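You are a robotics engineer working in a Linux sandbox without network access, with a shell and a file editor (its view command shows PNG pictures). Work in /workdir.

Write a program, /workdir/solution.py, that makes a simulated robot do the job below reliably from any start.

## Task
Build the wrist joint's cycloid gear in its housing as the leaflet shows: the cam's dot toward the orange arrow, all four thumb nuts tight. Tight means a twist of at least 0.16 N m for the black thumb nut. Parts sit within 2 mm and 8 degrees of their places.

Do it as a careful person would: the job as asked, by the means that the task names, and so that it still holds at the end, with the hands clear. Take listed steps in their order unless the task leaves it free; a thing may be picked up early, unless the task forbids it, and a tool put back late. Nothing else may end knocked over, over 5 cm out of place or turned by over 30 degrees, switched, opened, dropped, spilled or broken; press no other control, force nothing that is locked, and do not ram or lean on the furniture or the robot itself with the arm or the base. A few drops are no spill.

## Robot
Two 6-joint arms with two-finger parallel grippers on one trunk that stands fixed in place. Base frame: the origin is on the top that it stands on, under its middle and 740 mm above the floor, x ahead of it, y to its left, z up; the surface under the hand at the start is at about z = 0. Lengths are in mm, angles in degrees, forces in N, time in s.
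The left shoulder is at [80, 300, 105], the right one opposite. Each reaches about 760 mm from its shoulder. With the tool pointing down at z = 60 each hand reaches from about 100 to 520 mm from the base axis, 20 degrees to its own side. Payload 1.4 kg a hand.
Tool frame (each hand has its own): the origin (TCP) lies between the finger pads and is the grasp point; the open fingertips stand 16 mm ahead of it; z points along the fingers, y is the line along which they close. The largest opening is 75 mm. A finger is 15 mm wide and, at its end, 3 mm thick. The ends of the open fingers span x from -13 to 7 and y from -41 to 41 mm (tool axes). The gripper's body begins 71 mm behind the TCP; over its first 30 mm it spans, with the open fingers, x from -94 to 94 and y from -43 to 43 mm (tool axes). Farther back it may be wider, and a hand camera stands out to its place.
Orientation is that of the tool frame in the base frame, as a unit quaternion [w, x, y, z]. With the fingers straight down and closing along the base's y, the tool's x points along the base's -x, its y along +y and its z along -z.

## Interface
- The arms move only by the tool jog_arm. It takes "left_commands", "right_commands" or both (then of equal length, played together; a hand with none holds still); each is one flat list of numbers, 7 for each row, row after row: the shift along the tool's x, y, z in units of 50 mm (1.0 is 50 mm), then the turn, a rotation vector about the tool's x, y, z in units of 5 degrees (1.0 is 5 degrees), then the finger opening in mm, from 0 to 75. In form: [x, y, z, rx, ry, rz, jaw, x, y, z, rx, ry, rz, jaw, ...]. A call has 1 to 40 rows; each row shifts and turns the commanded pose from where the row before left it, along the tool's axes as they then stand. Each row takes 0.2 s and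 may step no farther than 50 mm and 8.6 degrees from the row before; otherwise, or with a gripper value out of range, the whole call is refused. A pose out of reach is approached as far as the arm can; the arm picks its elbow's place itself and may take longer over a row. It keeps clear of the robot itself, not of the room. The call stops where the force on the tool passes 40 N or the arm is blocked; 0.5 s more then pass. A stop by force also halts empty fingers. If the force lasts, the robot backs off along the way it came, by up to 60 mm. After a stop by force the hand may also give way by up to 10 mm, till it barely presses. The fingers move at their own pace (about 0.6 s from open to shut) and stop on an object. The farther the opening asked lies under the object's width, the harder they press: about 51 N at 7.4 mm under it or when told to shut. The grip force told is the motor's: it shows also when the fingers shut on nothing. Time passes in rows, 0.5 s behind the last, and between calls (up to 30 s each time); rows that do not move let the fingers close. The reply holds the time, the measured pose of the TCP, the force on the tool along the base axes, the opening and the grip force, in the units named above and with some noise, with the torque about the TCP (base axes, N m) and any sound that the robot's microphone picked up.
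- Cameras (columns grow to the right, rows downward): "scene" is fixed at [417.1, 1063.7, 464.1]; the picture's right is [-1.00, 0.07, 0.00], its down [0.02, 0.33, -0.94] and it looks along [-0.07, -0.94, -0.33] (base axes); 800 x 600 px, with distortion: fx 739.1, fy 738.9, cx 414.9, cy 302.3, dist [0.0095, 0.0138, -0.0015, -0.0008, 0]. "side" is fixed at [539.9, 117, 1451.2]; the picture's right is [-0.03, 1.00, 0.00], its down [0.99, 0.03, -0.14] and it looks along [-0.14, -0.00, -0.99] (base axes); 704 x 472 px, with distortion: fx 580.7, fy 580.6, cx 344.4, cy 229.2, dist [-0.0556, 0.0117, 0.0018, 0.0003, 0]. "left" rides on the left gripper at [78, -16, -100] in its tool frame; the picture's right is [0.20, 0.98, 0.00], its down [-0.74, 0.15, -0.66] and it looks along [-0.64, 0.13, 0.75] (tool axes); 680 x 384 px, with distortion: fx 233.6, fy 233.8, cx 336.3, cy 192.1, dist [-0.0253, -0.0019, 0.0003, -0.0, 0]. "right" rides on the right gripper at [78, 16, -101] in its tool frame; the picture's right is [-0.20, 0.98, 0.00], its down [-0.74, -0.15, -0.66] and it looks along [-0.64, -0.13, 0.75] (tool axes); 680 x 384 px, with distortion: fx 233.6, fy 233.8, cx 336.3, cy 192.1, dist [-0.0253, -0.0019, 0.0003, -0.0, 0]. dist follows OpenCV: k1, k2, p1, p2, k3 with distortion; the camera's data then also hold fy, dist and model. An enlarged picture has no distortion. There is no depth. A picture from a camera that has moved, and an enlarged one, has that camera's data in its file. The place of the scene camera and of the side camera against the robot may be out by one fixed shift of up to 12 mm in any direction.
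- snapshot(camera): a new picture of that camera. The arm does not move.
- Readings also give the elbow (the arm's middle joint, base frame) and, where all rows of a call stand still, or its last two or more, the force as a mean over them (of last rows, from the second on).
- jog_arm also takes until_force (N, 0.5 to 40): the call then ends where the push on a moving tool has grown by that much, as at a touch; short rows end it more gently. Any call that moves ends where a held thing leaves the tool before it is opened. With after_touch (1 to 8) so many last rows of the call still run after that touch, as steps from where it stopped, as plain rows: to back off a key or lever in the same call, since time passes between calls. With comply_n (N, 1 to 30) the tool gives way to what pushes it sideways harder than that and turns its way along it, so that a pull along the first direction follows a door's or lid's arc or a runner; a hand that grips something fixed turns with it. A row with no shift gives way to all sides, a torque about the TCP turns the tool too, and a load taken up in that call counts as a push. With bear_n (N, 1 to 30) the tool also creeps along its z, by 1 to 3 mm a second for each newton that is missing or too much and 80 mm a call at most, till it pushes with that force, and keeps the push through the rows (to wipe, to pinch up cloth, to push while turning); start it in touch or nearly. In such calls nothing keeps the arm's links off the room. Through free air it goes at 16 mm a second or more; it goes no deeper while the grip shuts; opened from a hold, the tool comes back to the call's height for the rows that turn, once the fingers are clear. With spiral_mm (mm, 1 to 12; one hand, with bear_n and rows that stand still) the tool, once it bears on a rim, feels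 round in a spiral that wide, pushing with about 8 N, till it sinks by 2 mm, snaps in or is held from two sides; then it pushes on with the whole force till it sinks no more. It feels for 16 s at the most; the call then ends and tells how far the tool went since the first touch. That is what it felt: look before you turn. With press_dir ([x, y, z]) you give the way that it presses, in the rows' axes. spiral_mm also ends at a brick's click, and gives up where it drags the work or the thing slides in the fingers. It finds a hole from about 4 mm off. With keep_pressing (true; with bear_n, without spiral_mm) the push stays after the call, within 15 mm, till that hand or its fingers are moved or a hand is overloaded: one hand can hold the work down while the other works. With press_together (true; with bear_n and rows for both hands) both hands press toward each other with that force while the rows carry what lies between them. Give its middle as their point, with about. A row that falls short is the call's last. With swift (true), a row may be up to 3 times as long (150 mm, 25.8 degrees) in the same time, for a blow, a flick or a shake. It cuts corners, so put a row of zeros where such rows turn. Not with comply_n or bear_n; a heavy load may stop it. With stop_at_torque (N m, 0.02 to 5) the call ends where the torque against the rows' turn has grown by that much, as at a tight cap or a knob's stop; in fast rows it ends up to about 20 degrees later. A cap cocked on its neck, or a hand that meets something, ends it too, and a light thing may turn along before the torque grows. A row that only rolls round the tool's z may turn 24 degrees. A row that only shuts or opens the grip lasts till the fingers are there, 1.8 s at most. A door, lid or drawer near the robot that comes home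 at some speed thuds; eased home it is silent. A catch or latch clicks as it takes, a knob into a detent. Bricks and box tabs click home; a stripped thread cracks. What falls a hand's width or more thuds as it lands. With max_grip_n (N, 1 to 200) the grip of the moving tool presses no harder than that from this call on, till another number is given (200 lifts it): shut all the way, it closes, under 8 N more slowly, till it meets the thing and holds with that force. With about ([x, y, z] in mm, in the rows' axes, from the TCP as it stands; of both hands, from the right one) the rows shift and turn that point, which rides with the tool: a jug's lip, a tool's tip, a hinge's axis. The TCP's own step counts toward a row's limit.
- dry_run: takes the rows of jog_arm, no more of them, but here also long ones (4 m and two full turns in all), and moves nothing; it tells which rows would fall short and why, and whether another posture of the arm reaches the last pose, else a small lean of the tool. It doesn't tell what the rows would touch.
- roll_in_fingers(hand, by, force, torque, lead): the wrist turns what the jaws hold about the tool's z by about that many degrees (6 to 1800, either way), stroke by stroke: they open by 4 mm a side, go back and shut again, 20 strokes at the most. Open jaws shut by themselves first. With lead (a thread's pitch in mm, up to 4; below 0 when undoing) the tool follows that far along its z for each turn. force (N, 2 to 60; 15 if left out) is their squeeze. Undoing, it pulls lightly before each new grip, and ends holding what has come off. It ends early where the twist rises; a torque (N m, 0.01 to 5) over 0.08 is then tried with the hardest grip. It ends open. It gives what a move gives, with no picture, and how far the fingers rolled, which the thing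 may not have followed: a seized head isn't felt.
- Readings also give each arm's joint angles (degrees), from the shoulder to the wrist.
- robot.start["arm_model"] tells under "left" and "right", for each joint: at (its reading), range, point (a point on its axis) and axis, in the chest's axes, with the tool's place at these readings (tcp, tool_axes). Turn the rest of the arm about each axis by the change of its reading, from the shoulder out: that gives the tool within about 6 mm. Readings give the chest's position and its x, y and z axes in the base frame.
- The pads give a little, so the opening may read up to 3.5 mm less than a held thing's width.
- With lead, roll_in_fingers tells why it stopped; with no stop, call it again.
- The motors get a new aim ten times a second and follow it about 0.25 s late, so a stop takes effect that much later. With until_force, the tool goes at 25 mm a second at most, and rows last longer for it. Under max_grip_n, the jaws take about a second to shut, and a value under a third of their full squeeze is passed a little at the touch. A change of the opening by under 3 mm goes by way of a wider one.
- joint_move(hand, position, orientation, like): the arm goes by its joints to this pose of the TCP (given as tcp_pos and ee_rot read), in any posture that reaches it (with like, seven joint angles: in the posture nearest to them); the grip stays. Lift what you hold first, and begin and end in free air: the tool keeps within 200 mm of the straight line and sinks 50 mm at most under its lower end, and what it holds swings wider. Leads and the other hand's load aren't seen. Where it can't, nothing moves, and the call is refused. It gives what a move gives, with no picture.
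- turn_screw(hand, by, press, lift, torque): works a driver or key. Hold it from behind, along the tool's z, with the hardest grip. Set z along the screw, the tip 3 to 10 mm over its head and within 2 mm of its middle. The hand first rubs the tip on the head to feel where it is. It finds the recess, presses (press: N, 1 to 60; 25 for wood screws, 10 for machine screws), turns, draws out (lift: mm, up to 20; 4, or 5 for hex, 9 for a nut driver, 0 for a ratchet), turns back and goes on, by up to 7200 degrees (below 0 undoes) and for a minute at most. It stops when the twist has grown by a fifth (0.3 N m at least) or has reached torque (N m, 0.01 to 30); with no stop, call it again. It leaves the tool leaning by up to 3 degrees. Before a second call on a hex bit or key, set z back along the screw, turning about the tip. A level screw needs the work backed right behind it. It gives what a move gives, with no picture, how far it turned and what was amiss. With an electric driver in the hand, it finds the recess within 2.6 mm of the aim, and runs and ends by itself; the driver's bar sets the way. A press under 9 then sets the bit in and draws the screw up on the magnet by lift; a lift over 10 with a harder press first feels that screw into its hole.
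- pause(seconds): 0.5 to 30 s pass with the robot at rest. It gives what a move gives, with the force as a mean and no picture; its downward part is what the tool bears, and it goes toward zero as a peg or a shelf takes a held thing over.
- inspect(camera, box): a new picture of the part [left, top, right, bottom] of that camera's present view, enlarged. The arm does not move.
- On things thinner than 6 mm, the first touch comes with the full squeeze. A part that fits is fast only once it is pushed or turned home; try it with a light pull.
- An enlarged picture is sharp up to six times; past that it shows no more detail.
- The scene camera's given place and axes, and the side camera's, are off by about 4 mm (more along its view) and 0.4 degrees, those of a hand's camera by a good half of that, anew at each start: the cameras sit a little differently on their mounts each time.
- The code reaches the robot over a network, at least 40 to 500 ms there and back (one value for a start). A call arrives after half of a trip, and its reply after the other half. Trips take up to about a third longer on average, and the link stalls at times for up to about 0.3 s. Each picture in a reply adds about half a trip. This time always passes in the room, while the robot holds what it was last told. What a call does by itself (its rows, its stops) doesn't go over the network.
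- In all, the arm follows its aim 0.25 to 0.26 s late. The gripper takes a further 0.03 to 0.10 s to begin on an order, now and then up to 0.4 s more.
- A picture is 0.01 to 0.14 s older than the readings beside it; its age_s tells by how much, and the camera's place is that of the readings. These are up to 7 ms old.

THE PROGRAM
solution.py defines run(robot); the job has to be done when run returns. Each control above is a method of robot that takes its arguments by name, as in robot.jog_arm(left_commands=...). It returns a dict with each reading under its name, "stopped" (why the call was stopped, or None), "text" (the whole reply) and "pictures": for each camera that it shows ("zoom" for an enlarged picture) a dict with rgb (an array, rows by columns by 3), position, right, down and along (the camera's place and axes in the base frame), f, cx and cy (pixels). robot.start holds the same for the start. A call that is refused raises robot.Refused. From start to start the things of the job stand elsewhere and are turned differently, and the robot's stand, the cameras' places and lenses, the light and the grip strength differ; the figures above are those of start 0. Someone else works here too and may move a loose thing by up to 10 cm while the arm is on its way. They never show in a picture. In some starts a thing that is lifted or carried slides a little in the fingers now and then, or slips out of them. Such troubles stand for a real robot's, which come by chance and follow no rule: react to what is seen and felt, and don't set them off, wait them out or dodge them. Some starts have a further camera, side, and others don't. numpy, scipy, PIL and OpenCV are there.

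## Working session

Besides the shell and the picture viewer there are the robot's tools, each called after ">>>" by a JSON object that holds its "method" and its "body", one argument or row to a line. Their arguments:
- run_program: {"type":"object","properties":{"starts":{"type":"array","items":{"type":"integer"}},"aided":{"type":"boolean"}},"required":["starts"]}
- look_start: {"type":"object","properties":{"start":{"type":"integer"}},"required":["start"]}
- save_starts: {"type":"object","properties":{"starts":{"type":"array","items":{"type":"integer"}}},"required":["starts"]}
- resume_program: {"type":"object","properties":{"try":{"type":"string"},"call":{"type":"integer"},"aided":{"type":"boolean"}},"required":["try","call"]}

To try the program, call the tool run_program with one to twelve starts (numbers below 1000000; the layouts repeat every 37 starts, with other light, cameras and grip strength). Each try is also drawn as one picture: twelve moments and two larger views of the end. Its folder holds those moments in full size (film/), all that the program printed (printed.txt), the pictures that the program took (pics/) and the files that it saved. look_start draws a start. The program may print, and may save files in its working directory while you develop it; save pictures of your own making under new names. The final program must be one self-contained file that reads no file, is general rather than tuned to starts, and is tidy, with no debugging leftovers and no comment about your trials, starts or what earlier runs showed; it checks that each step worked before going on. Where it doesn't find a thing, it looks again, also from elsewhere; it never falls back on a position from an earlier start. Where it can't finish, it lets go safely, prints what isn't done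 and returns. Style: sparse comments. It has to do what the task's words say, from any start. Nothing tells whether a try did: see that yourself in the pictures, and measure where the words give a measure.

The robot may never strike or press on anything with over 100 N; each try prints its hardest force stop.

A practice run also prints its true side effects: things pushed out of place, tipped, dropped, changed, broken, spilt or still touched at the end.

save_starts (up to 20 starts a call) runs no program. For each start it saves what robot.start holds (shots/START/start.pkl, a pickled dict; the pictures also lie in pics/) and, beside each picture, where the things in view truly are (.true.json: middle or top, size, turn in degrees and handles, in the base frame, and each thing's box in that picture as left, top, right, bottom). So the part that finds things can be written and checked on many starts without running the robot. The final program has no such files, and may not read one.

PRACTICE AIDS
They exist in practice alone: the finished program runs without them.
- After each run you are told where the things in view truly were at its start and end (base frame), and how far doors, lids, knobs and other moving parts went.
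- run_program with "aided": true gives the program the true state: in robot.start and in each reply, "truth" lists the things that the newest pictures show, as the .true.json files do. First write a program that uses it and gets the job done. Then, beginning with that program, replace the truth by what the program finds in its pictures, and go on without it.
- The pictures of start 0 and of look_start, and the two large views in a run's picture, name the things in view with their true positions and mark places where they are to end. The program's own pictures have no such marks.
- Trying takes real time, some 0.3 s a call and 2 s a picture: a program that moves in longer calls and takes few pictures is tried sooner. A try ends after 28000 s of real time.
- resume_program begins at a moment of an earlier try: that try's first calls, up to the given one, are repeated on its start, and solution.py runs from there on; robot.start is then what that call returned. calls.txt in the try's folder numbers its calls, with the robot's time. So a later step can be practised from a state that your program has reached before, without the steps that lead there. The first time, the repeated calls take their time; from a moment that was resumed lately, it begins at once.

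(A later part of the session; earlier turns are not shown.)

View /workdir/runs/033_start392/film.png

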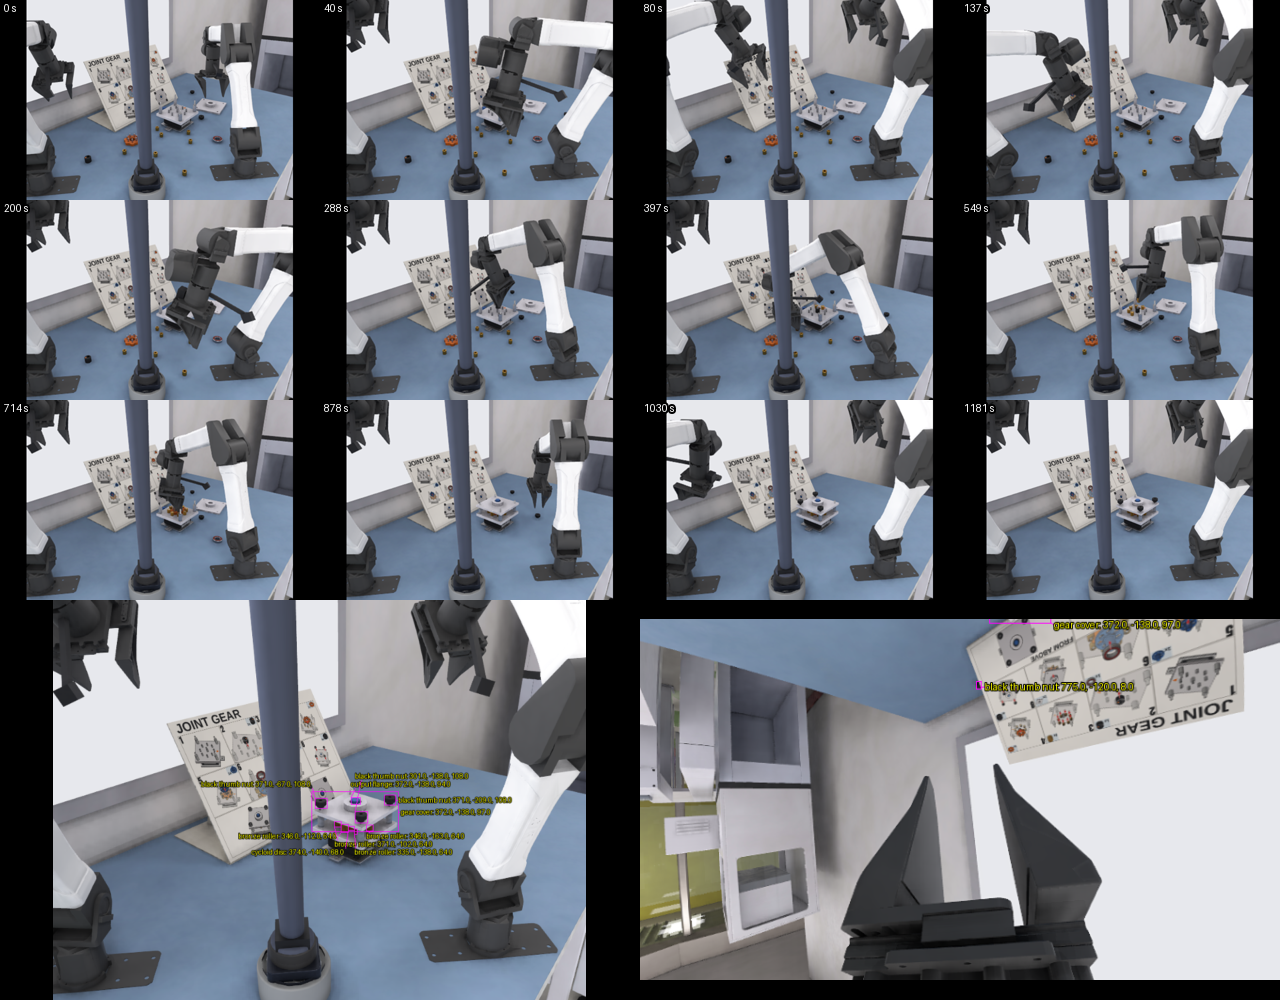

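```bash
cd /workdir; grep -n "survey\|blob black\|ident thumb\|leaflet\|calib" runs/033_start392/log.txt | cut -c1-200 | head -150
```

```text
8:  44.2   19 calib right [-0.    0.83  0.19  3.29  0.53 -3.07] [11.55  3.91 -1.62] [-0.26  0.17 -0.18] [-2.9  -2.08  1.52] chi [10.11 17.78  7.6   3.79 13.52  3.11]
16:  85.9   35 calib left [ 0.75  1.18 -0.91  1.6   1.4  -2.87] [ 3.32  5.89 -2.05] [ 0.07 -0.25  0.44] [-0.15 -1.83 -0.22] chi [6.47 5.07 2.85 6.25 4.16 6.73]
17:  85.9   38 leaflet 0.59 621 [-0.21  0.27  0.13 -0.58  7.35  2.79] 15
33:  93.1   41   ident thumb nut 0 0.92 99 [ 406.09 -466.05    1.  ] 0.0 24
34:  93.1   41   ident thumb nut 48 0.67 112 [ 400.96 -460.88    4.04] -45.17 25
36:  93.1   43   ident thumb nut 90 0.45 120 [ 395.92 -455.45   10.42] -46.29 27
38:  93.1   43   ident thumb nut 180 0.55 110 [ 409.23 -469.36   19.13] 0.0 29
39:  93.1   43 blob black [ 405.78 -466.78    9.  ] thumb nut
41:  93.1   44   ident thumb nut 0 0.81 98 [ 404.91 -256.14    0.08] -0.0 31
42:  93.1   44   ident thumb nut 48 0.6 84 [ 404.91 -255.94    5.86] 155.77 32
44:  93.1   46   ident thumb nut 90 0.59 90 [ 413.47 -253.4    11.  ] -168.28 34
46:  93.1   46   ident thumb nut 180 0.49 111 [ 408.3  -257.73   17.87] 0.0 36
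47:  93.1   46 blob black [ 400.9  -259.65    9.  ] thumb nut
49:  93.1   47   ident thumb nut 0 0.41 63 [ 85.29 206.4   -0.42] -0.0 38
50:  93.1   47   ident thumb nut 48 0.55 109 [ 82.49 186.07   6.24] 89.73 39
52:  93.1   48   ident thumb nut 90 0.42 92 [110.96 227.95  10.88] -179.94 41
54:  93.1   49   ident thumb nut 180 0.29 59 [ 85.4  211.79  14.91] 0.0 43
55:  93.1   49 blob black [ 89.4  207.89   9.  ] None
57:  93.1   49   ident thumb nut 0 0.57 95 [162.65 186.4    0.17] 0.0 45
58:  93.1   49 blob black [163.2  189.02   9.  ] cam
61:  93.1   51 survey left [-78.01   3.95  99.1   52.45 -14.73 -92.99] ['roller', 'disc', 'flange', 'thumb nut']
67: 115.3   53   ident thumb nut 0 0.64 53 [ 402.67 -198.69   -0.75] 0.0 50
68: 115.3   53   ident thumb nut 48 0.65 65 [ 409.43 -196.91    4.25] -150.34 51
69: 115.3   54   ident thumb nut 90 0.51 90 [ 399.57 -197.09   10.04] -44.0 52
70: 115.3   54   ident thumb nut 180 0.71 65 [ 405.94 -196.7    15.11] 0.0 53
71: 115.3   54 blob black [ 401.96 -212.95    9.  ] None
73: 115.3   54   ident thumb nut 0 0.51 73 [ 426.1  -225.03    0.18] 0.0 55
74: 115.3   55   ident thumb nut 48 0.58 84 [ 430.69 -216.1     4.45] -146.53 56
75: 115.3   55   ident thumb nut 90 0.53 92 [ 431.01 -217.31   11.59] -119.46 57
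76: 115.3   55   ident thumb nut 180 0.51 101 [ 427.88 -219.93   13.84] 0.0 58
77: 115.3   55 blob black [ 420.99 -227.37    9.  ] None
79: 115.3   56   ident thumb nut 0 0.26 99 [ 741.01 -617.74   -0.07] -0.0 60
80: 115.3   57   ident thumb nut 48 0.39 101 [ 740.19 -625.05    5.16] 61.71 61
81: 115.3   57   ident thumb nut 90 0.63 126 [ 744.15 -615.77   10.69] -118.67 62
82: 115.3   57   ident thumb nut 180 0.29 112 [ 748.76 -622.4    14.67] 0.0 63
83: 115.3   57 blob black [ 743.35 -613.85    9.  ] None
85: 115.3   58   ident thumb nut 0 0.6 97 [ 676.39 -278.2    -1.93] 0.0 65
86: 115.3   59   ident thumb nut 48 0.58 84 [ 678.64 -277.77    4.17] -165.29 66
87: 115.3   59   ident thumb nut 90 0.57 119 [ 660.17 -282.99   10.62] 16.04 67
88: 115.3   59   ident thumb nut 180 0.45 112 [ 683.46 -276.31   13.64] 0.0 68
89: 115.3   59 blob black [ 671.79 -280.39    9.  ] None
90: 115.3   59 survey right [ -8.14   8.69  81.16  70.99   0.39 -25.61] ['roller', 'disc', 'flange', 'thumb nut']
99: 130.2   63   ident thumb nut 0 0.15 81 [434.17 208.    -0.03] 0.0 74
100: 130.2   64   ident thumb nut 48 0.67 131 [401.95 198.61   5.26] -45.65 75
101: 130.2   64   ident thumb nut 90 0.22 85 [402.04 212.98  11.5 ] -167.59 76
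102: 130.2   64   ident thumb nut 180 0.13 103 [426.   208.92  15.06] 0.0 77
103: 130.2   64 blob black [408.81 205.34   9.  ] None
105: 130.2   65   ident thumb nut 0 0.39 85 [  56.42 -240.79    1.92] -0.0 79
106: 130.2   65   ident thumb nut 48 0.56 101 [  52.43 -229.31    6.67] -32.28 80
107: 130.2   66   ident thumb nut 90 0.46 74 [  69.05 -228.96   11.7 ] 120.96 81
108: 130.2   66   ident thumb nut 180 0.45 87 [  57.81 -247.43   17.5 ] 0.0 82
109: 130.2   66 blob black [  64.62 -211.8     9.  ] None
110: 130.2   66 survey left [-53.98 -18.56 114.42  61.3   -7.44   4.17] ['thumb nut']
112: 143.5   68   ident thumb nut 0 0.62 102 [ 686.11 -272.09   -3.52] 0.0 84
113: 143.5   68   ident thumb nut 48 0.49 85 [ 674.35 -273.      3.45] 170.91 85
114: 143.5   69   ident thumb nut 90 0.47 119 [ 670.89 -272.02    9.78] 0.3 86
115: 143.5   69   ident thumb nut 180 0.41 113 [ 689.81 -272.11   14.9 ] 0.0 87
116: 143.5   69 blob black [ 675.17 -272.23    9.  ] None
117: 143.5   69 survey right [ 12.79 -15.53 115.24  66.29   9.68   6.02] ['thumb nut']
119: 149.9   70   ident thumb nut 0 0.48 66 [ 84.52 212.7    0.16] 0.0 89
120: 149.9   71   ident thumb nut 48 0.47 72 [ 91.24 214.53   5.24] -158.69 90
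121: 149.9   71   ident thumb nut 90 0.73 60 [ 80.84 227.2   11.17] -0.25 91
122: 149.9   71   ident thumb nut 180 0.34 82 [ 85.33 211.09  14.98] 0.0 92
123: 149.9   71 blob black [ 88.66 209.68   9.  ] None
124: 149.9   71 survey right [ 61.06   3.96  82.48  76.22 -19.69  90.51] ['thumb nut']
126: 154.7   73   ident thumb nut 0 0.15 85 [-59.57 304.39   0.03] -0.0 94
127: 154.7   73   ident thumb nut 48 0.23 99 [-62.17 272.47   5.42] 147.57 95
128: 154.7   74   ident thumb nut 90 0.29 101 [-86.49 287.04  11.27] -37.91 96
129: 154.7   74   ident thumb nut 180 0.17 119 [-63.36 303.54  14.87] 0.0 97
130: 154.7   74 blob black [-63.68 290.02   9.  ] None
131: 154.7   74 survey right [ 85.46  11.13  73.32  69.14 -18.   109.33] ['thumb nut']
133: 164.8   75   ident thumb nut 0 0.28 81 [ 97.68 375.27  -0.1 ] 0.0 99
134: 164.8   76   ident thumb nut 48 0.45 66 [ 90.01 379.97   4.89] -62.37 100
135: 164.8   76   ident thumb nut 90 0.4 63 [ 93.76 382.87  11.38] -92.55 101
136: 164.8   76   ident thumb nut 180 0.27 91 [ 94.69 381.15  14.8 ] 0.0 102
137: 164.8   76 blob black [ 98.99 363.84   9.  ] None
139: 164.8   77   ident thumb nut 0 0.11 96 [123.81 445.55  -0.  ] -0.0 104
140: 164.8   77   ident thumb nut 48 0.36 111 [122.91 444.68   5.31] 135.37 105
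141: 164.8   78   ident thumb nut 90 0.12 112 [128.78 425.92  11.05] 41.94 106
142: 164.8   78   ident thumb nut 180 0.1 112 [117.19 448.31  14.83] 0.0 107
143: 164.8   78 blob black [129.65 451.1    9.  ] None
144: 164.8   78 survey left [-25.31  12.48  87.73  76.16  27.52 -62.51] ['thumb nut']
146: 175.2   79   ident thumb nut 0 0.31 97 [ 693.16 -684.19   -0.34] 0.0 109
147: 175.2   79   ident thumb nut 48 0.45 110 [ 670.47 -673.65    6.79] -44.65 110
148: 175.2   80   ident thumb nut 90 0.41 118 [ 683.93 -682.58   11.22] 61.02 111
149: 175.2   80   ident thumb nut 180 0.25 110 [ 698.81 -687.81   15.46] 0.0 112
150: 175.2   80 blob black [ 669.89 -677.09    9.  ] None
152: 175.2   81   ident thumb nut 0 0.23 97 [ 699.82 -660.86    0.1 ] 0.0 114
153: 175.2   81   ident thumb nut 48 0.28 112 [ 676.51 -664.77    5.02] -59.69 115
154: 175.2   82   ident thumb nut 90 0.54 131 [ 700.61 -680.5    11.31] 61.25 116
155: 175.2   82   ident thumb nut 180 0.23 111 [ 713.96 -674.3    14.27] 0.0 117
156: 175.2   82 blob black [ 684.47 -660.99    9.  ] None
158: 175.2   82   ident thumb nut 0 0.5 92 [ 428.38 -224.19   -0.12] 0.0 119
159: 175.2   83   ident thumb nut 48 0.64 83 [ 427.24 -223.78    5.1 ] -116.22 120
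160: 175.2   83   ident thumb nut 90 0.49 91 [ 423.78 -220.17   11.23] -90.51 121
161: 175.2   83   ident thumb nut 180 0.42 107 [ 426.56 -235.03   15.66] 0.0 122
162: 175.2   83 blob black [ 423.95 -235.28    9.  ] None
164: 175.2   84   ident thumb nut 0 0.47 99 [ 748.98 -150.78    0.24] 0.0 124
165: 175.2   85   ident thumb nut 48 0.47 85 [ 749.22 -145.65    4.16] -124.21 125
166: 175.2   85   ident thumb nut 90 0.45 119 [ 737.79 -160.26   10.18] 42.44 126
167: 175.2   85   ident thumb nut 180 0.36 110 [ 755.58 -144.18   15.45] 0.0 127
168: 175.2   85 blob black [ 747.78 -150.54    9.  ] None
171: 175.2   86 survey right [-13.99   9.41  84.8   53.33   2.7  -61.21] ['thumb nut']
174: 188.5   88 survey right [-20.63 -26.73 113.17  77.9  -13.73   6.29] ['thumb nut']
180: 194.3   90   ident thumb nut 0 0.27 84 [  75.94 -206.22   -0.15] 0.0 133
181: 194.3   90   ident thumb nut 48 0.35 84 [  82.68 -207.91    5.2 ] 165.82 134
182: 194.3   91   ident thumb nut 90 0.31 88 [  86.35 -209.26   11.11] 167.86 135
183: 194.3   91   ident thumb nut 180 0.25 99 [  78.69 -205.44   14.7 ] 0.0 136
184: 194.3   91 blob black [  68.08 -215.18    9.  ] None
186: 194.3   91   ident thumb nut 0 0.35 48 [ 162.31 -258.93   -0.03] 0.0 138
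187: 194.3   92   ident thumb nut 48 0.35 84 [ 185.24 -254.99    5.56] -27.31 139
188: 194.3   92   ident thumb nut 90 0.47 68 [ 156.58 -264.68   11.15] 104.86 140
189: 194.3   93   ident thumb nut 180 0.28 68 [ 166.73 -259.32   15.05] 0.0 141
190: 194.3   93 blob black [ 166.14 -255.08    9.  ] None
192: 194.3   93   ident thumb nut 0 0.43 86 [ 286.99 -159.31    0.27] 0.0 143
193: 194.3   94   ident thumb nut 48 0.53 72 [ 293.11 -161.05    4.78] -178.25 144
194: 194.3   94   ident thumb nut 90 0.55 103 [ 279.13 -166.32   10.61] 57.63 145
195: 194.3   94   ident thumb nut 180 0.52 79 [ 290.02 -163.75   15.12] 0.0 146
196: 194.3   94 blob black [ 276.37 -166.45    9.  ] None
198: 194.3   95   ident thumb nut 0 0.53 74 [174.45 224.89   0.21] 0.0 148
199: 194.3   96   ident thumb nut 48 0.43 54 [172.83 221.74   5.38] -110.55 149
200: 194.3   96   ident thumb nut 90 0.42 69 [165.84 225.7   12.25] -63.24 150
201: 194.3   96   ident thumb nut 180 0.49 95 [176.92 230.79  15.01] 0.0 151
202: 194.3   96 blob black [170.18 215.73   9.  ] cam
203: 194.3   96 survey right [104.96 -29.72 115.41  76.42   7.57  46.73] ['thumb nut']
205: 207.9   97   ident thumb nut 0 0.66 96 [ 770.08 -129.13   -1.95] -0.0 153
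206: 207.9   98   ident thumb nut 48 0.61 84 [ 770.02 -128.85    5.07] -156.48 154
207: 207.9   98   ident thumb nut 90 0.51 119 [ 753.46 -135.22   11.93] 19.79 155
208: 207.9   98   ident thumb nut 180 0.52 110 [ 774.69 -127.31   14.8 ] 0.0 156
209: 207.9   98 blob black [ 766.47 -130.72    9.  ] None
210: 207.9   98 survey right [ 28.04   2.58  95.88  44.24  20.44 -66.5 ] ['thumb nut']
212: 216.2  100   ident thumb nut 0 0.31 81 [174.13 528.82  -0.16] 0.0 158
213: 216.2  100   ident thumb nut 48 0.52 104 [175.82 517.47   5.34] 121.13 159
214: 216.2  100   ident thumb nut 90 0.37 111 [180.68 534.66  11.56] 40.34 160
215: 216.2  101   ident thumb nut 180 0.17 101 [174.43 534.76  14.77] 0.0 161
216: 216.2  101 blob black [176.87 517.81   9.  ] None
217: 216.2  101 survey left [-28.43 -21.39  96.    81.26  -1.54 -38.62] ['thumb nut']
219: 226.0  102   ident thumb nut 0 0.14 80 [  41.1  -214.46   -0.06] -0.0 163
220: 226.0  102   ident thumb nut 48 0.57 99 [  40.6  -234.21    4.31] 179.28 164
221: 226.0  102   ident thumb nut 90 0.26 84 [  30.05 -233.21   11.55] 10.45 165
222: 226.0  103   ident thumb nut 180 0.16 92 [  36.25 -236.04   14.72] 0.0 166
223: 226.0  103 blob black [  34.34 -228.63    9.  ] None
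226: 226.0  104 survey right [ 82.93 -14.85  97.17  79.18 -22.77 -89.54] ['thumb nut']
229: 234.1  106 survey right [  8.43  22.69  75.58  51.42   2.17 -51.61] ['thumb nut']
230: 234.1  106 STATE survey
342: 348.6  122   ident thumb nut 0 0.0 0 [0. 0. 0.] 0.0 199
343: 348.6  122   ident thumb nut 48 0.69 81 [472.92 -60.83   5.33] 45.91 200
344: 348.6  122   ident thumb nut 90 0.5 20 [480.69 -79.45  11.4 ] 159.25 201
345: 348.6  122   ident thumb nut 180 0.0 0 [-0.  0. 15.] 0.0 202
346: 348.6  122 blob black [485.97 -65.63   7.5 ] None
```

```bash
cd /workdir; for s in 318 355; do echo == $s; grep -n "leaflet\|blob black" runs/033_start$s/log.txt | cut -c1-200 | awk '/leaflet/ || /\[ ?7[0-9][0-9]\./'; done; for s in 170 207 244 281; do echo == $s; grep -n "leaflet\|blob black" runs/032_start$s/log.txt | cut -c1-200 | awk '/leaflet/ || /\[ ?7[0-9][0-9]\./'; done; cat mod/60_room.py | head -80
```

```text
== 318
17:  93.2   38 leaflet 0.74 741 [ 0.34 -0.21 -0.15 -0.79  7.99  1.81] 15
114: 174.2   70 blob black [ 768.83 -130.98    9.  ] thumb nut
844: 958.5  158 blob black [ 743.17 -141.38    7.5 ] None
962:1066.6  172 blob black [ 758.27 -128.82    7.5 ] thumb nut
1076:1160.4  188 blob black [ 775.04 -155.75    7.5 ] thumb nut
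1118:1226.2  201 blob black [ 762.18 -146.79    7.5 ] None
1176:1278.7  209 blob black [ 722.08 -117.78    7.5 ] None
1222:1313.1  217 blob black [ 713.98 -124.57    7.5 ] None
== 355
18:  90.6   36 leaflet 0.68 644 [-0.04 -0.37 -0.35 -1.48  6.53  1.67] 16
110: 148.0   64 blob black [ 767.77 -121.97    9.  ] None
889: 930.3  180 blob black [ 764.21 -120.4     7.5 ] thumb nut
1164:1209.4  214 blob black [ 764.97 -129.97    7.5 ] None
1415:1442.4  242 blob black [ 709.8  -132.17    7.5 ] None
1420:1453.1  245 blob black [ 721.23 -116.14    7.5 ] None
== 170
17:  81.2   35 leaflet 0.6 689 [ 0.35 -0.54 -0.5  -1.73  6.51  2.31] 15
106: 129.2   62 blob black [ 747.1  -623.06    9.  ] None
112: 129.2   64 blob black [ 774.21 -574.92    9.  ] None
134: 153.1   72 blob black [ 775.63 -131.14    9.  ] thumb nut
854: 853.6  190 blob black [ 750.77 -136.15    7.5 ] thumb nut
1037: 997.2  216 blob black [ 764.72 -134.07    7.5 ] thumb nut
1081:1053.8  247 blob black [ 781.06 -145.78    7.5 ] thumb nut
1147:1118.5  264 blob black [ 771.84 -148.57    7.5 ] thumb nut
1230:1181.9  276 blob black [ 773.84 -161.19    7.5 ] thumb nut
1367:1302.3  318 blob black [ 770.35 -179.24    7.5 ] thumb nut
== 207
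17:  84.6   36 leaflet 0.56 586 [-0.48  0.08  0.17 -1.96  6.86  2.07] 15
74: 106.5   50 blob black [ 773.13 -122.41    9.  ] thumb nut
779: 795.7  153 blob black [ 739.94 -145.22    7.5 ] None
920: 912.7  174 blob black [ 711.33 -131.2     7.5 ] None
929: 922.7  177 blob black [ 725.64 -118.35    7.5 ] None
1000: 969.3  187 blob black [ 708.48 -141.89    7.5 ] None
1173:1108.7  251 blob black [ 738.37 -190.82    7.5 ] thumb nut
== 244
17:  86.8   35 leaflet 0.65 670 [-0.69  0.22 -0.01  1.21  7.38  2.63] 15
119: 164.2   65 blob black [ 774.91 -126.27    9.  ] thumb nut
2052:2712.6  503 blob black [ 768.36 -124.1     7.5 ] None
2225:2868.8  527 blob black [ 727.62 -105.64    7.5 ] None
2259:2898.9  532 blob black [ 717.17 -116.58    7.5 ] None
2299:2933.0  539 blob black [ 701.45 -130.62    7.5 ] None
== 281
17:  81.9   37 leaflet 0.79 528 [ 0.25 -0.66 -0.33 -1.71  7.08  2.44] 15
98: 128.6   60 blob black [ 751.99 -646.59    9.  ] None
128: 147.3   70 blob black [ 777.26 -130.04    9.  ] None
156: 168.0   78 blob black [ 708.19 -673.33    9.  ] None
164: 185.1   81 blob black [ 777.64 -120.81    9.  ] thumb nut
1120:1114.0  234 blob black [ 769.78 -144.68    7.5 ] None
1185:1180.1  248 blob black [ 719.2  -162.94    7.5 ] None
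1188:1187.9  251 blob black [ 749.27 -130.2     7.5 ] None
1190:1187.9  252 blob black [738.81 -94.56   7.5 ] None
1192:1187.9  252 blob black [ 735.85 -132.98    7.5 ] None
# ---------------------------------------------------------------- what stands where

class Room:
    def __init__(self, arms):
        self.arms = arms
        self.housing = None
        self.leaflet = None
        self.things = []

    def loose(self, kind=None):
        held = [arm.load for arm in self.arms]
        return [t for t in self.things if t.seat is None and t not in held and kind in (None, t.kind)]

    def built(self, kind=None):
        return [t for t in self.things if t.seat is not None and kind in (None, t.kind)]

    def balls(self, arm, q, jaw, load=None):
        """The centres and radii of an arm's balls, with those of a (shape, hold) in its fingers."""
        balls = body_balls(arm.side, jaw)
        if load:
            points = apply(load[1], load[0].samples[::5, :3])
            balls = np.r_[balls, np.c_[np.full(len(points), 6), points, np.ones(len(points))]]
        links = arm.frames(q)[:, :, :3]
        centres = np.empty((len(q), len(balls), 3))
        for link in range(1, 7):
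            own = balls[:, 0] == link
            centres[:, own] = balls[own, 1:4] @ links[:, link, :, :3].swapaxes(1, 2) + links[:, link, None, :, 3]
        return centres, balls[:, 4], balls[:, 0]

    def arm_bulk(self, arm, links=range(7)):
        centres, radii, link = self.balls(arm, arm.q[None], arm.width)
        return solid([(x, y, r, z - r, z + r) for (x, y, z), r, k in zip(centres[0], radii, link)
                      if r > 9 and k in links])

    def fixtures(self):
        """The solids that stay put, each with its pose and the berth to give it."""
        found = [(shape, pose, 10) for shape, pose in POLE]
        found += [(ARM_FOOT, shift(*arm.true_foot()[:2]), 4) for arm in self.arms]
        if self.housing is not None:
            found += [(WALL, self.housing, 5), (HOUSING_FOOT, self.housing, 0)]
            unseen = [self.housing @ LEAFLET_PLACE @ shift(x, -10) for x in (-70, 70)]
            found += [(LEAFLET, pose, 1) for pose in (unseen if self.leaflet is None else [self.leaflet])]
        return found

    def screens(self, arm, but=None, near=None, parts=True):
        """What may hide a thing from an arm's camera, besides its own hand; near a point, only what stands there."""
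        found = [(shape, pose) for shape, pose, _ in self.fixtures()]
        if near is None:
            found += [(self.arm_bulk(other, range(3 if other is arm else 7)), np.eye(4)) for other in self.arms]
        found += [(t.kind.shape, t.pose) for t in self.things if parts and t is not but and t is not arm.load
                  and (near is None or norm(t.middle() - near) < 150 + t.kind.radius)]
        if arm.load and arm.load is not but:
            found.append((arm.load.kind.shape, arm.held_pose()))
        if self.housing is not None and but is not HOUSING:
            found += [(HOUSING, self.housing), (PLATE_MARGIN, self.housing)]
        return found

    def clearance(self, arm, q, jaw, load=None, enough=60.0):
        """How far the arm keeps from everything, for each row of joint angles; the other arm is at rest."""
        centres, radii, link = self.balls(arm, np.atleast_2d(q), jaw, load)
        gaps = np.minimum(centres[..., 2] - radii, enough)
        solids = [(shape, pose, berth, None) for shape, pose, berth in self.fixtures()]
        solids += [(t.kind.shape, t.pose, 0, t.kind.radius + t.kind.height) for t in self.things if t is not arm.load]
        if self.housing is not None:
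            solids.append((HOUSING, self.housing, 0, 105))
        for shape, pose, berth, bound in solids:
            if bound:
                near = norm(centres - pose[:3, 3], axis=-1) - radii - bound < gaps.min(1, keepdims=True)
            else:
                near = np.broadcast_to(radii > 3 if shape is WALL else link > 1, gaps.shape)
            rows, columns = np.nonzero(near)
            if len(rows):
                away = distance_to(shape, apply(inv(pose), centres[near])) - radii[columns] - berth
                gaps[near] = np.minimum(gaps[near], away)
        big = radii > 7
        other = self.arms[arm is self.arms[0]]
        there, sizes, _ = self.balls(other, other.rest[None], 75)
        for mine, theirs, size, berth in ((big, there[:, sizes > 7], sizes[sizes > 7], 20),
                                          (big & (link == 6), centres[:, link < 3], radii[link < 3], 0)):
            apart = norm(centres[:, mine, None] - theirs[:, None], axis=-1) - radii[mine, None] - size - berth
```

```bash
cd /workdir; sed -n 1033,1125p runs/033_start392/log.txt | grep -v "ident thumb nut [149]" | cut -c1-200; ls runs/033_start392/ov_15[3-6]* runs/033_start392/ov_08[4]* runs/033_start392/ov_48[23]*; python3 - <<'E'
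import cv2,glob,numpy as np
fs=[glob.glob('/workdir/runs/033_start392/ov_%03d_*'%n)[0] for n in (24,31,65,84,124,153,482,483)]
ims=[cv2.resize(cv2.imread(f),(510,288)) for f in fs]
ims.append(np.zeros_like(ims[0]))
cv2.imwrite('/workdir/v/a.png',np.vstack([np.hstack(ims[i:i+3]) for i in (0,3,6)]))
E
```

```text
 984.2  209 survey right [ 42.23 -18.64 109.37  72.76   5.76   6.23] ['thumb nut']
 987.0  209 survey right [ 40.77 -12.   100.1   72.29 -11.47  35.82] ['thumb nut']
 990.5  210   ident thumb nut 0 0.57 23 [ 265.93 -251.67   -0.08] 0.0 421
 990.5  211 blob black [ 263.52 -263.76    7.5 ] None
 990.5  211 survey right [34.98 17.18 74.24 63.91  3.39 94.04] ['thumb nut']
 995.8  211 survey right [-38.47  -1.63  90.63  50.27 -27.75 107.79] ['thumb nut']
1003.9  211   ident thumb nut 0 0.45 78 [537.14 201.15   0.27] 0.0 425
1003.9  212 blob black [517.56 205.06   7.5 ] None
1003.9  213   ident thumb nut 0 0.42 81 [  52.64 -246.78    0.88] 0.0 429
1003.9  214 blob black [  67.17 -213.04    7.5 ] None
1003.9  214 survey left [-53.19   4.56  96.11  59.71  -1.22  15.93] ['thumb nut']
1013.1  214   ident thumb nut 0 0.52 21 [264.09 -31.81   0.01] -0.0 433
1013.1  215 blob black [252.07 -10.15   7.5 ] None
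1013.1  215   ident thumb nut 0 0.53 98 [ 764.69 -126.76   -2.59] -0.0 437
1013.1  216 blob black [ 760.7 -129.2    7.5] None
1013.1  216   ident thumb nut 0 0.28 92 [ 93.62 206.76   3.47] -0.0 441
1013.1  217 blob black [ 95.89 185.35   7.5 ] None
1013.1  217 survey right [ 20.11   3.98  90.52  71.93  -8.52 -60.65] ['thumb nut']
1025.0  218   ident thumb nut 0 0.32 85 [  82.57 -212.39   -0.09] 0.0 445
1025.0  219 blob black [  61.76 -220.44    7.5 ] None
1025.0  219 survey left [-84.36 -15.24 101.54  72.94  -7.86  41.18] ['thumb nut']
1029.8  220   ident thumb nut 0 0.15 85 [ 87.98 452.47   0.01] 0.0 449
1029.8  220 blob black [ 88.81 440.3    7.5 ] None
1029.8  221   ident thumb nut 0 0.37 68 [ 84.7  346.63   0.13] 0.0 453
1029.8  221 blob black [ 87.8  357.04   7.5 ] None
1029.8  222   ident thumb nut 0 0.29 65 [555.8  183.61  -0.07] -0.0 457
1029.8  223 blob black [561.86 165.84   7.5 ] None
1029.8  223 survey left [-17.59 -18.5  108.94  77.21 -21.39  92.47] ['thumb nut']
1041.7  223   ident thumb nut 0 0.23 83 [  34.79 -210.87   -0.06] 0.0 461
1041.7  224 blob black [  47.12 -209.1     7.5 ] None
1041.7  224   ident thumb nut 0 0.22 85 [ 86.95 220.92  -0.05] 0.0 465
1041.7  225 blob black [ 88.04 221.1    7.5 ] None
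1041.7  225 survey right [ 81.02 -39.34 119.23  78.45 -17.21  12.27] ['thumb nut']
1046.9  226   ident thumb nut 0 0.32 56 [ 64.24 257.51   3.67] 0.0 469
1046.9  227 blob black [ 54.51 229.15   7.5 ] None
1046.9  227 survey right [ 88.94 -37.24 120.34  68.23  -5.91  -9.64] ['thumb nut']
1046.9  227 TROUBLE no thumb nut is to be seen
1051.3  227   ident thumb nut 0 0.9 21 [305.29 -89.14   0.09] 0.0 473
1051.3  228 blob black [299.44 -80.72   7.5 ] None
1051.3  228   ident thumb nut 0 0.29 94 [ 75.29 201.64   0.22] -0.0 477
1051.3  229 blob black [ 62.37 210.01   7.5 ] None
1051.3  229   look 0.74 319 [-0.45  0.06  0.07 -1.29 -2.28 -1.3 ] 481
1051.3  231   fallen thumb nut 0.62 124 [73.84 43.52 52.91] 136.58 [62.76 37.18 61.36] 482
1051.3  233   fallen thumb nut 0.72 54 [50.7  55.28 51.24] 87.04 [38.31 51.25 65.45] 483
1051.3  233 PLAN thumb nut 3 5.53 False 10.0
1062.5  234   ident thumb nut 0 0.74 23 [288.49  -0.7    0.09] -0.0 484
1062.5  234 blob black [276.95  12.96   7.5 ] None
1062.5  234   astray thumb nut 0.67 49 485
runs/033_start392/ov_084_thumb_nut_0.jpg
runs/033_start392/ov_153_thumb_nut_0.jpg
runs/033_start392/ov_154_thumb_nut_48.jpg
runs/033_start392/ov_155_thumb_nut_90.jpg
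runs/033_start392/ov_156_thumb_nut_180.jpg
runs/033_start392/ov_482_fallen.jpg
runs/033_start392/ov_483_fallen.jpg
```

View /workdir/v/a.png

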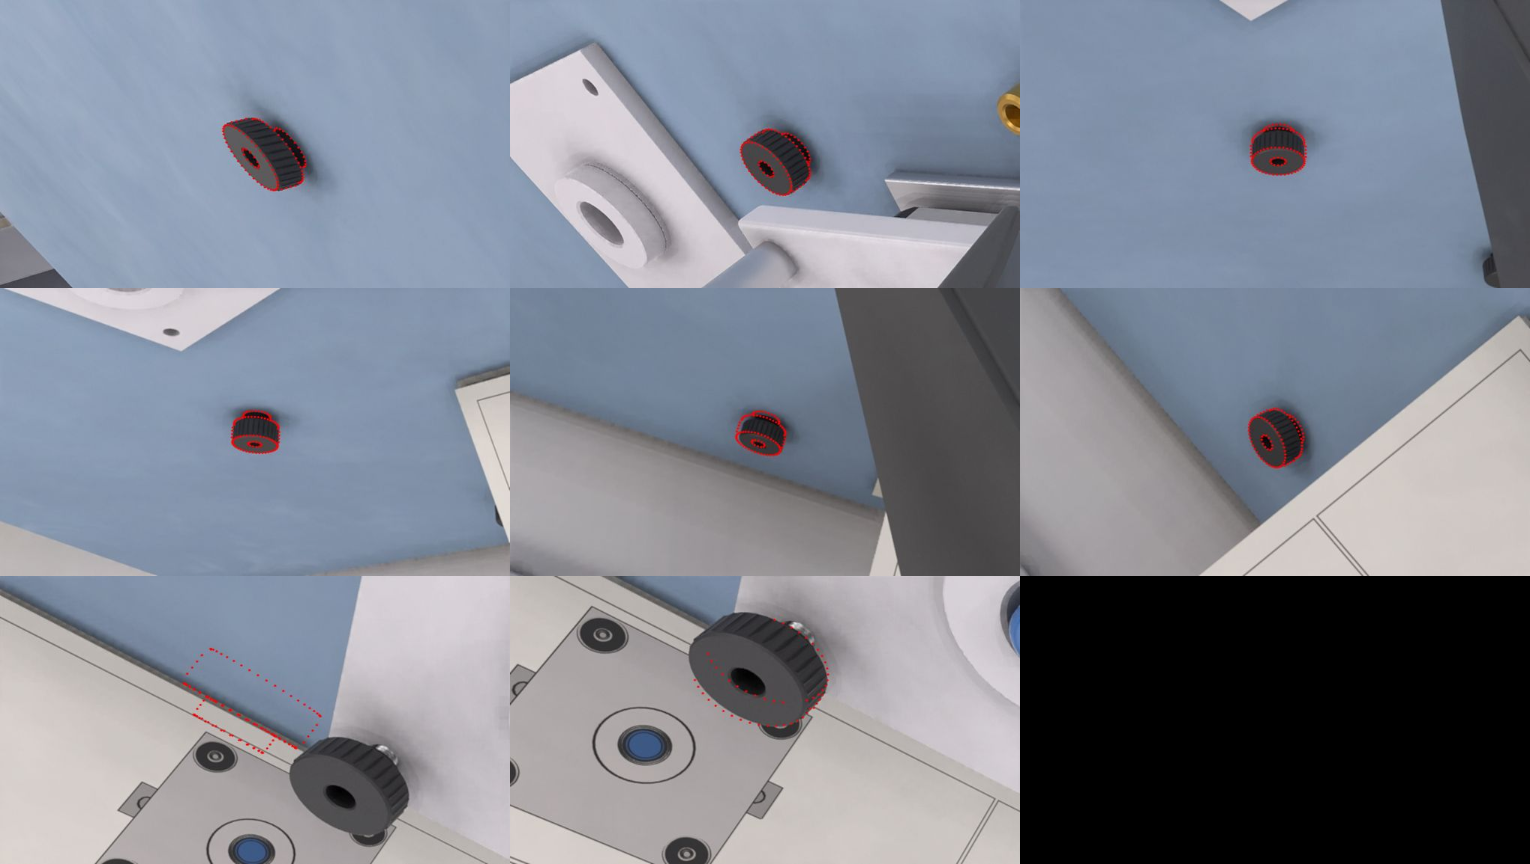

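```bash
cd /workdir; cat mod/20_vision.py
```

```text
# ---------------------------------------------------------------- pictures and edge fitting

class Picture:
    def __init__(self, data):
        self.rgb = np.ascontiguousarray(data["rgb"])
        self.height, self.width = self.rgb.shape[:2]
        u, _, v = np.linalg.svd(np.array([data["right"], data["down"], data["along"]], float).T)
        self.told = shift(*data["position"])
        self.told[:3, :3] = u @ v
        self.place = self.told
        self.f = float(data["f"])
        self.K = np.array([[self.f, 0, data["cx"]], [0, data.get("fy") or self.f, data["cy"]], [0, 0, 1.0]])
        self.dist = np.zeros(5) if data.get("dist") is None else np.array(data["dist"], float)
        self.hand = None
        self.cache = {}

    def pixels(self, points):
        """Where points given in the camera's frame show."""
        points = np.asarray(points, float)
        depth = np.maximum(points[..., 2], 1e-3)
        x, y = points[..., 0] / depth, points[..., 1] / depth
        k1, k2, p1, p2 = self.dist[:4]
        r = np.minimum(x * x + y * y, 4.0)
        gain = 1 + k1 * r + k2 * r * r
        x, y = x * gain + 2 * p1 * x * y + p2 * (r + 2 * x * x), y * gain + p1 * (r + 2 * y * y) + 2 * p2 * x * y
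        return np.stack([x, y], -1) * self.K.diagonal()[:2] + self.K[:2, 2]

    def project(self, points):
        return self.pixels(apply(inv(self.place), points))

    def rays(self, uv):
        flat = cv2.undistortPoints(np.asarray(uv, float).reshape(-1, 1, 2), self.K, self.dist).reshape(-1, 2)
        return unit(np.c_[flat, np.ones(len(flat))]) @ self.place[:3, :3].T

    def on_level(self, uv, z):
        rays = self.rays(uv)
        return self.place[:3, 3] + rays * ((z - self.place[2, 3]) / np.minimum(rays[:, 2], -1e-3))[:, None]

    def inside(self, uv, border=3):
        return ((uv >= border) & (uv <= np.array([self.width, self.height]) - 1 - border)).all(-1)

    def tones(self):
        """The picture with its dark tones lifted, so that black parts show their edges."""
        if "tones" not in self.cache:
            self.cache["tones"] = 90 * np.log(cv2.GaussianBlur(self.rgb.astype("f"), (0, 0), 0.8) + 20)
        return self.cache["tones"]

    def edge_maps(self, scale):
        """How clearly an edge of each of twelve directions passes each pixel of the shrunk picture."""
        if scale not in self.cache:
            small = cv2.resize(self.tones(), None, fx=scale, fy=scale, interpolation=cv2.INTER_AREA)
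            gx, gy = cv2.Sobel(small, -1, 1, 0) / 8, cv2.Sobel(small, -1, 0, 1) / 8
            across = [norm(gx * np.cos(a) + gy * np.sin(a), axis=2) for a in np.arange(12) * np.pi / 12]
            clear = [np.maximum(across[k] - 1.5 * across[k - 6], 0) for k in range(12)]
            self.cache[scale] = [cv2.GaussianBlur((c / (c + 4)).astype("f"), (0, 0), 0.7) for c in clear]
        return self.cache[scale]


def behind_posts(points, eye, posts):
    """Which points upright cylinders (x, y, radius, bottom, top) hide from the eye."""
    posts = np.asarray(posts, float).reshape(-1, 1, 5)
    ray = eye - points
    rise = np.where(abs(ray[:, 2]) < 1e-6, 1e-6, ray[:, 2])
    ends = np.clip([(posts[..., 3] + 0.1 - points[:, 2]) / rise, (posts[..., 4] - 0.1 - points[:, 2]) / rise], 0, 1)
    first, last = ends.min(0), ends.max(0)
    offset = points[:, :2] - posts[..., :2]
    t = np.clip(-(offset * ray[:, :2]).sum(-1) / ((ray[:, :2] ** 2).sum(-1) + 1e-9), first, last)
    return ((last > first) & (norm(offset + t[..., None] * ray[:, :2], axis=-1) < posts[..., 2] - 0.25)).any(0)


def behind_block(points, eye, planes):
    """Which points a convex block (rows of outward normal and offset) hides from the eye."""
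    height = points @ planes[:, :3].T + planes[:, 3]
    rate = (eye - points) @ planes[:, :3].T
    t = -height / np.where(abs(rate) < 1e-9, 1e-9, rate)
    enter = np.where(rate < 0, t, 0).max(1).clip(0)
    leave = np.where(rate >= 0, t, 1).min(1).clip(None, 1)
    return enter < leave


def box_planes(low, high):
    return np.r_[np.c_[np.eye(3), -np.array(high)], np.c_[-np.eye(3), np.array(low)]]


class Shape:
    """The edges that a thing shows, and the solids with which it hides what lies behind."""

    def __init__(self):
        self.samples = np.zeros((0, 9))
        self.walls, self.posts, self.blocks = [], [], []

    def curve(self, points, tangents, facing=0.0):
        """Edge samples; with facing they count only where the eye lies to that side of them."""
        rows = np.c_[points, unit(tangents), np.broadcast_to(facing, points.shape)]
        self.samples = np.r_[self.samples, rows]

    def line(self, a, b, spacing=3.0, facing=0.0):
        a, b = np.array(a, float), np.array(b, float)
        count = max(3, int(norm(b - a) / spacing))
        self.curve(a + (b - a) * (np.arange(count)[:, None] + 0.5) / count, np.tile(b - a, (count, 1)), facing)

    def circle(self, radius, z, centre=(0, 0), side=0, span=np.pi):
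        """A level circle: all of it, the half near the eye (side 1) or the far half (side -1)."""
        count = int(np.clip(radius * span * 1.2, 10, 48))
        angle = ((np.arange(count) + 0.5) / count * 2 - 1) * span
        out = np.c_[polar(1.0, angle), np.zeros(count)]
        self.curve(out * radius + [*centre, z], np.cross(UP, out), out * side)

    def post(self, radius, bottom, top, centre=(0, 0), outline=True):
        self.posts.append((*centre, radius, bottom, top))
        if outline:
            self.walls.append(self.posts[-1])

    def plate(self, half, bottom, top):
        self.blocks.append(box_planes([0.3 - half, 0.3 - half, bottom + 0.1], [half - 0.3, half - 0.3, top - 0.1]))
        for k in range(4):
            turn = spin(2, k * np.pi / 2)
            for z, side in ((top, -1), (bottom, 1)):
                self.line(*apply(turn, [[half, 4 - half, z], [half, half - 4, z]]), 4.0, side * turn[:3, 0])

    def add(self, other, z):
        """Takes in another shape, raised by z."""
        self.samples = np.r_[self.samples, other.samples + z * np.eye(9)[2]]
        self.walls += [(x, y, radius, bottom + z, top + z) for x, y, radius, bottom, top in other.walls]
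        self.posts += [(x, y, radius, bottom + z, top + z) for x, y, radius, bottom, top in other.posts]
        self.blocks += [planes @ shift(z=-z) for planes in other.blocks]
        return self

    def hides(self, points, eye):
        hidden = behind_posts(points, eye, self.posts) if self.posts else np.zeros(len(points), bool)
        for planes in self.blocks:
            hidden |= behind_block(points, eye, planes)
        return hidden

    def edges(self, eye):
        rows = self.samples[((eye - self.samples[:, :3]) * self.samples[:, 6:]).sum(1) >= 0]
        points, tangents = [rows[:, :3]], [rows[:, 3:6]]
        for x, y, radius, bottom, top in self.walls:
            toward = eye[:2] - (x, y)
            half = np.arccos(min(1.0, radius / (norm(toward) + 1e-9)))
            z = np.linspace(bottom, top, int(np.clip((top - bottom) / 1.8, 3, 8)) + 2)[1:-1]
            for spot in polar(radius, np.arctan2(toward[1], toward[0]) + np.array([half, -half])) + (x, y):
                points.append(np.c_[np.tile(spot, (len(z), 1)), z])
                tangents.append(np.tile(UP, (len(z), 1)))
        points, tangents = np.vstack(points), np.vstack(tangents)
        shown = ~self.hides(points, eye)
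        return points[shown], tangents[shown]


@dataclass
class Fit:
    pose: np.ndarray
    quality: float = 0.0
    count: int = 0
    information: np.ndarray = None


def unhidden(picture, points, others):
    """Which points (room frame) show in the picture, given the hand and other (shape, pose) pairs."""
    shown = picture.inside(picture.project(points)) & (apply(inv(picture.place), points)[:, 2] > 20)
    if picture.hand:
        others = [*others, (picture.hand[0], picture.place @ picture.hand[1])]
    for shape, pose in others:
        if shown.any():
            back = inv(pose)
            shown[shown] = ~shape.hides(apply(back, points[shown]), apply(back, picture.place[:3, 3]))
    return shown


def outline(picture, shape, pose, others=()):
    """The visible edge samples of a shape: its points, their pixels and the edges' normals there."""
    seen = inv(picture.place) @ pose
    points, tangents = shape.edges(inv(seen)[:3, 3])
    shown = unhidden(picture, apply(pose, points), others)
    points, tangents = points[shown], tangents[shown]
    uv = picture.pixels(apply(seen, points))
    along = unit(picture.pixels(apply(seen, points + 0.1 * tangents)) - uv)
    return points, uv, np.c_[-along[:, 1], along[:, 0]]


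def nearest_edges(picture, uv, normals, reach):
    """How far along each normal the likeliest edge lies, and how strong it is."""
    pitch = max(0.5, reach / 16)
    steps = np.arange(-np.ceil(reach / pitch) - 2, np.ceil(reach / pitch) + 3) * pitch
    strips = []
    for aside in (-1.5, 0, 1.5):
        spots = (uv + aside * normals[:, ::-1] * (1, -1))[:, None] + steps[:, None] * normals[:, None]
        strips.append(cv2.remap(picture.tones(), spots.astype("f"), None, cv2.INTER_CUBIC,
                                borderMode=cv2.BORDER_REPLICATE))
    profile = sum(strips) / 3
    slope = norm(profile[:, 2:] - profile[:, :-2], axis=2) / (2 * pitch)
    crosswise = norm(strips[2] - strips[0], axis=2)[:, 2:-2] / 3
    before, middle, after, steps = slope[:, :-2], slope[:, 1:-1], slope[:, 2:], steps[2:-2]
    peaks = np.where((middle >= before) & (middle > after) & (middle > 1.6 * crosswise), middle, 0)
    best = (np.sqrt(peaks) * np.exp(-(steps / reach) ** 2)).argmax(1)
    a, b, c, strength = (v[np.arange(len(uv)), best] for v in (before, middle, after, peaks))
    return steps[best] + pitch * np.clip(0.5 * (a - c) / np.minimum(a - 2 * b + c, -1e-6), -1, 1), strength


def refine(pictures, shape, pose, spread, reach, others=(), expected=None):
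    """Fits a shape's pose to the edges within reach; spread is the doubt about the expected pose."""
    expected = pose if expected is None else expected
    prior = np.diag(1 / np.square(spread)) if np.ndim(spread) == 1 else np.linalg.inv(spread)
    fit = Fit(pose, information=np.zeros((6, 6)))
    for width in np.r_[np.geomspace(max(reach, 0.7), 0.5, 5), 0.5]:
        rows, total = [], 0
        for picture in pictures:
            points, uv, normals = outline(picture, shape, fit.pose, others)
            if len(points) == 0:
                continue
            seen = inv(picture.place) @ fit.pose
            C = apply(seen, points)
            pixel = np.median(C[:, 2]) / picture.f
            gap, strength = nearest_edges(picture, uv, normals, max(2.0, width / pixel))
            pull = np.c_[normals, -(normals * C[:, :2]).sum(1) / C[:, 2]] @ seen[:3, :3]
            pull *= (pixel * picture.f / C[:, 2])[:, None]
            rows.append(np.c_[np.cross(points, pull), pull, gap * pixel, np.clip(strength / 3, 0, 1) ** 2,
                              np.full(len(gap), np.hypot(0.5 * pixel, 0.1))][strength > 0.7])
            total += len(points)
        if sum(map(len, rows)) < 8:
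            return Fit(fit.pose, count=total, information=np.zeros((6, 6)))
        rows = np.vstack(rows)
        J, gap, trust, noise = rows[:, :6], rows[:, 6], rows[:, 7], rows[:, 8]
        drift, step = step_of(inv(expected) @ fit.pose), np.zeros(6)
        for _ in range(4):
            weight = trust / (2 * noise) ** 2 / (1 + ((gap - J @ step) / np.maximum(noise, width / 4)) ** 2)
            information = J.T @ (J * weight[:, None])
            step = np.linalg.solve(information + prior, J.T @ (weight * gap) - prior @ drift)
        matched = abs(gap - J @ step) < np.maximum(2 * noise, 0.38)
        fit = Fit(fit.pose @ motion(step), matched.sum() / total, total, information)
    return fit


def scan(picture, shape, poses, span, others=(), size=90.0, keep=1):
    """Slides each guess up to span across the view; gives the poses whose edges match best."""
    found = []
    scale = None
    for pose in poses:
        _, uv, normals = outline(picture, shape, pose, others)
        if len(uv) < 12:
            continue
        centre = apply(inv(picture.place), pose[:3, 3])
        if scale is None:
            scale = min(1.0, round(size / max(np.ptp(uv, axis=0).max(), 1.0), 1) + 0.05)
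            pad = int(np.clip(span * picture.f / centre[2] * scale, 2, 120))
            maps = [np.pad(m, pad + 2, constant_values=0.1) for m in picture.edge_maps(scale)]
        cells = np.rint((uv + 0.5) * scale - 0.5).astype(int) + 2
        bins = np.rint(np.arctan2(normals[:, 1], normals[:, 0]) / np.pi * 12).astype(int) % 12
        score = sum(maps[b][v:v + 2 * pad + 1, u:u + 2 * pad + 1] for b, (u, v) in zip(bins, cells)) / (len(uv) + 10)
        for _ in range(keep):
            v, u = np.unravel_index(score.argmax(), score.shape)
            middle = uv.mean(0)
            a, b = picture.rays([middle, middle + (np.array([u, v]) - pad) / scale])
            found.append((float(score[v, u]), shift(*(b - a) * norm(centre)) @ pose))
            score[max(v - 3, 0):v + 4, max(u - 3, 0):u + 4] = 0
    return sorted(found, key=lambda item: -item[0])
```

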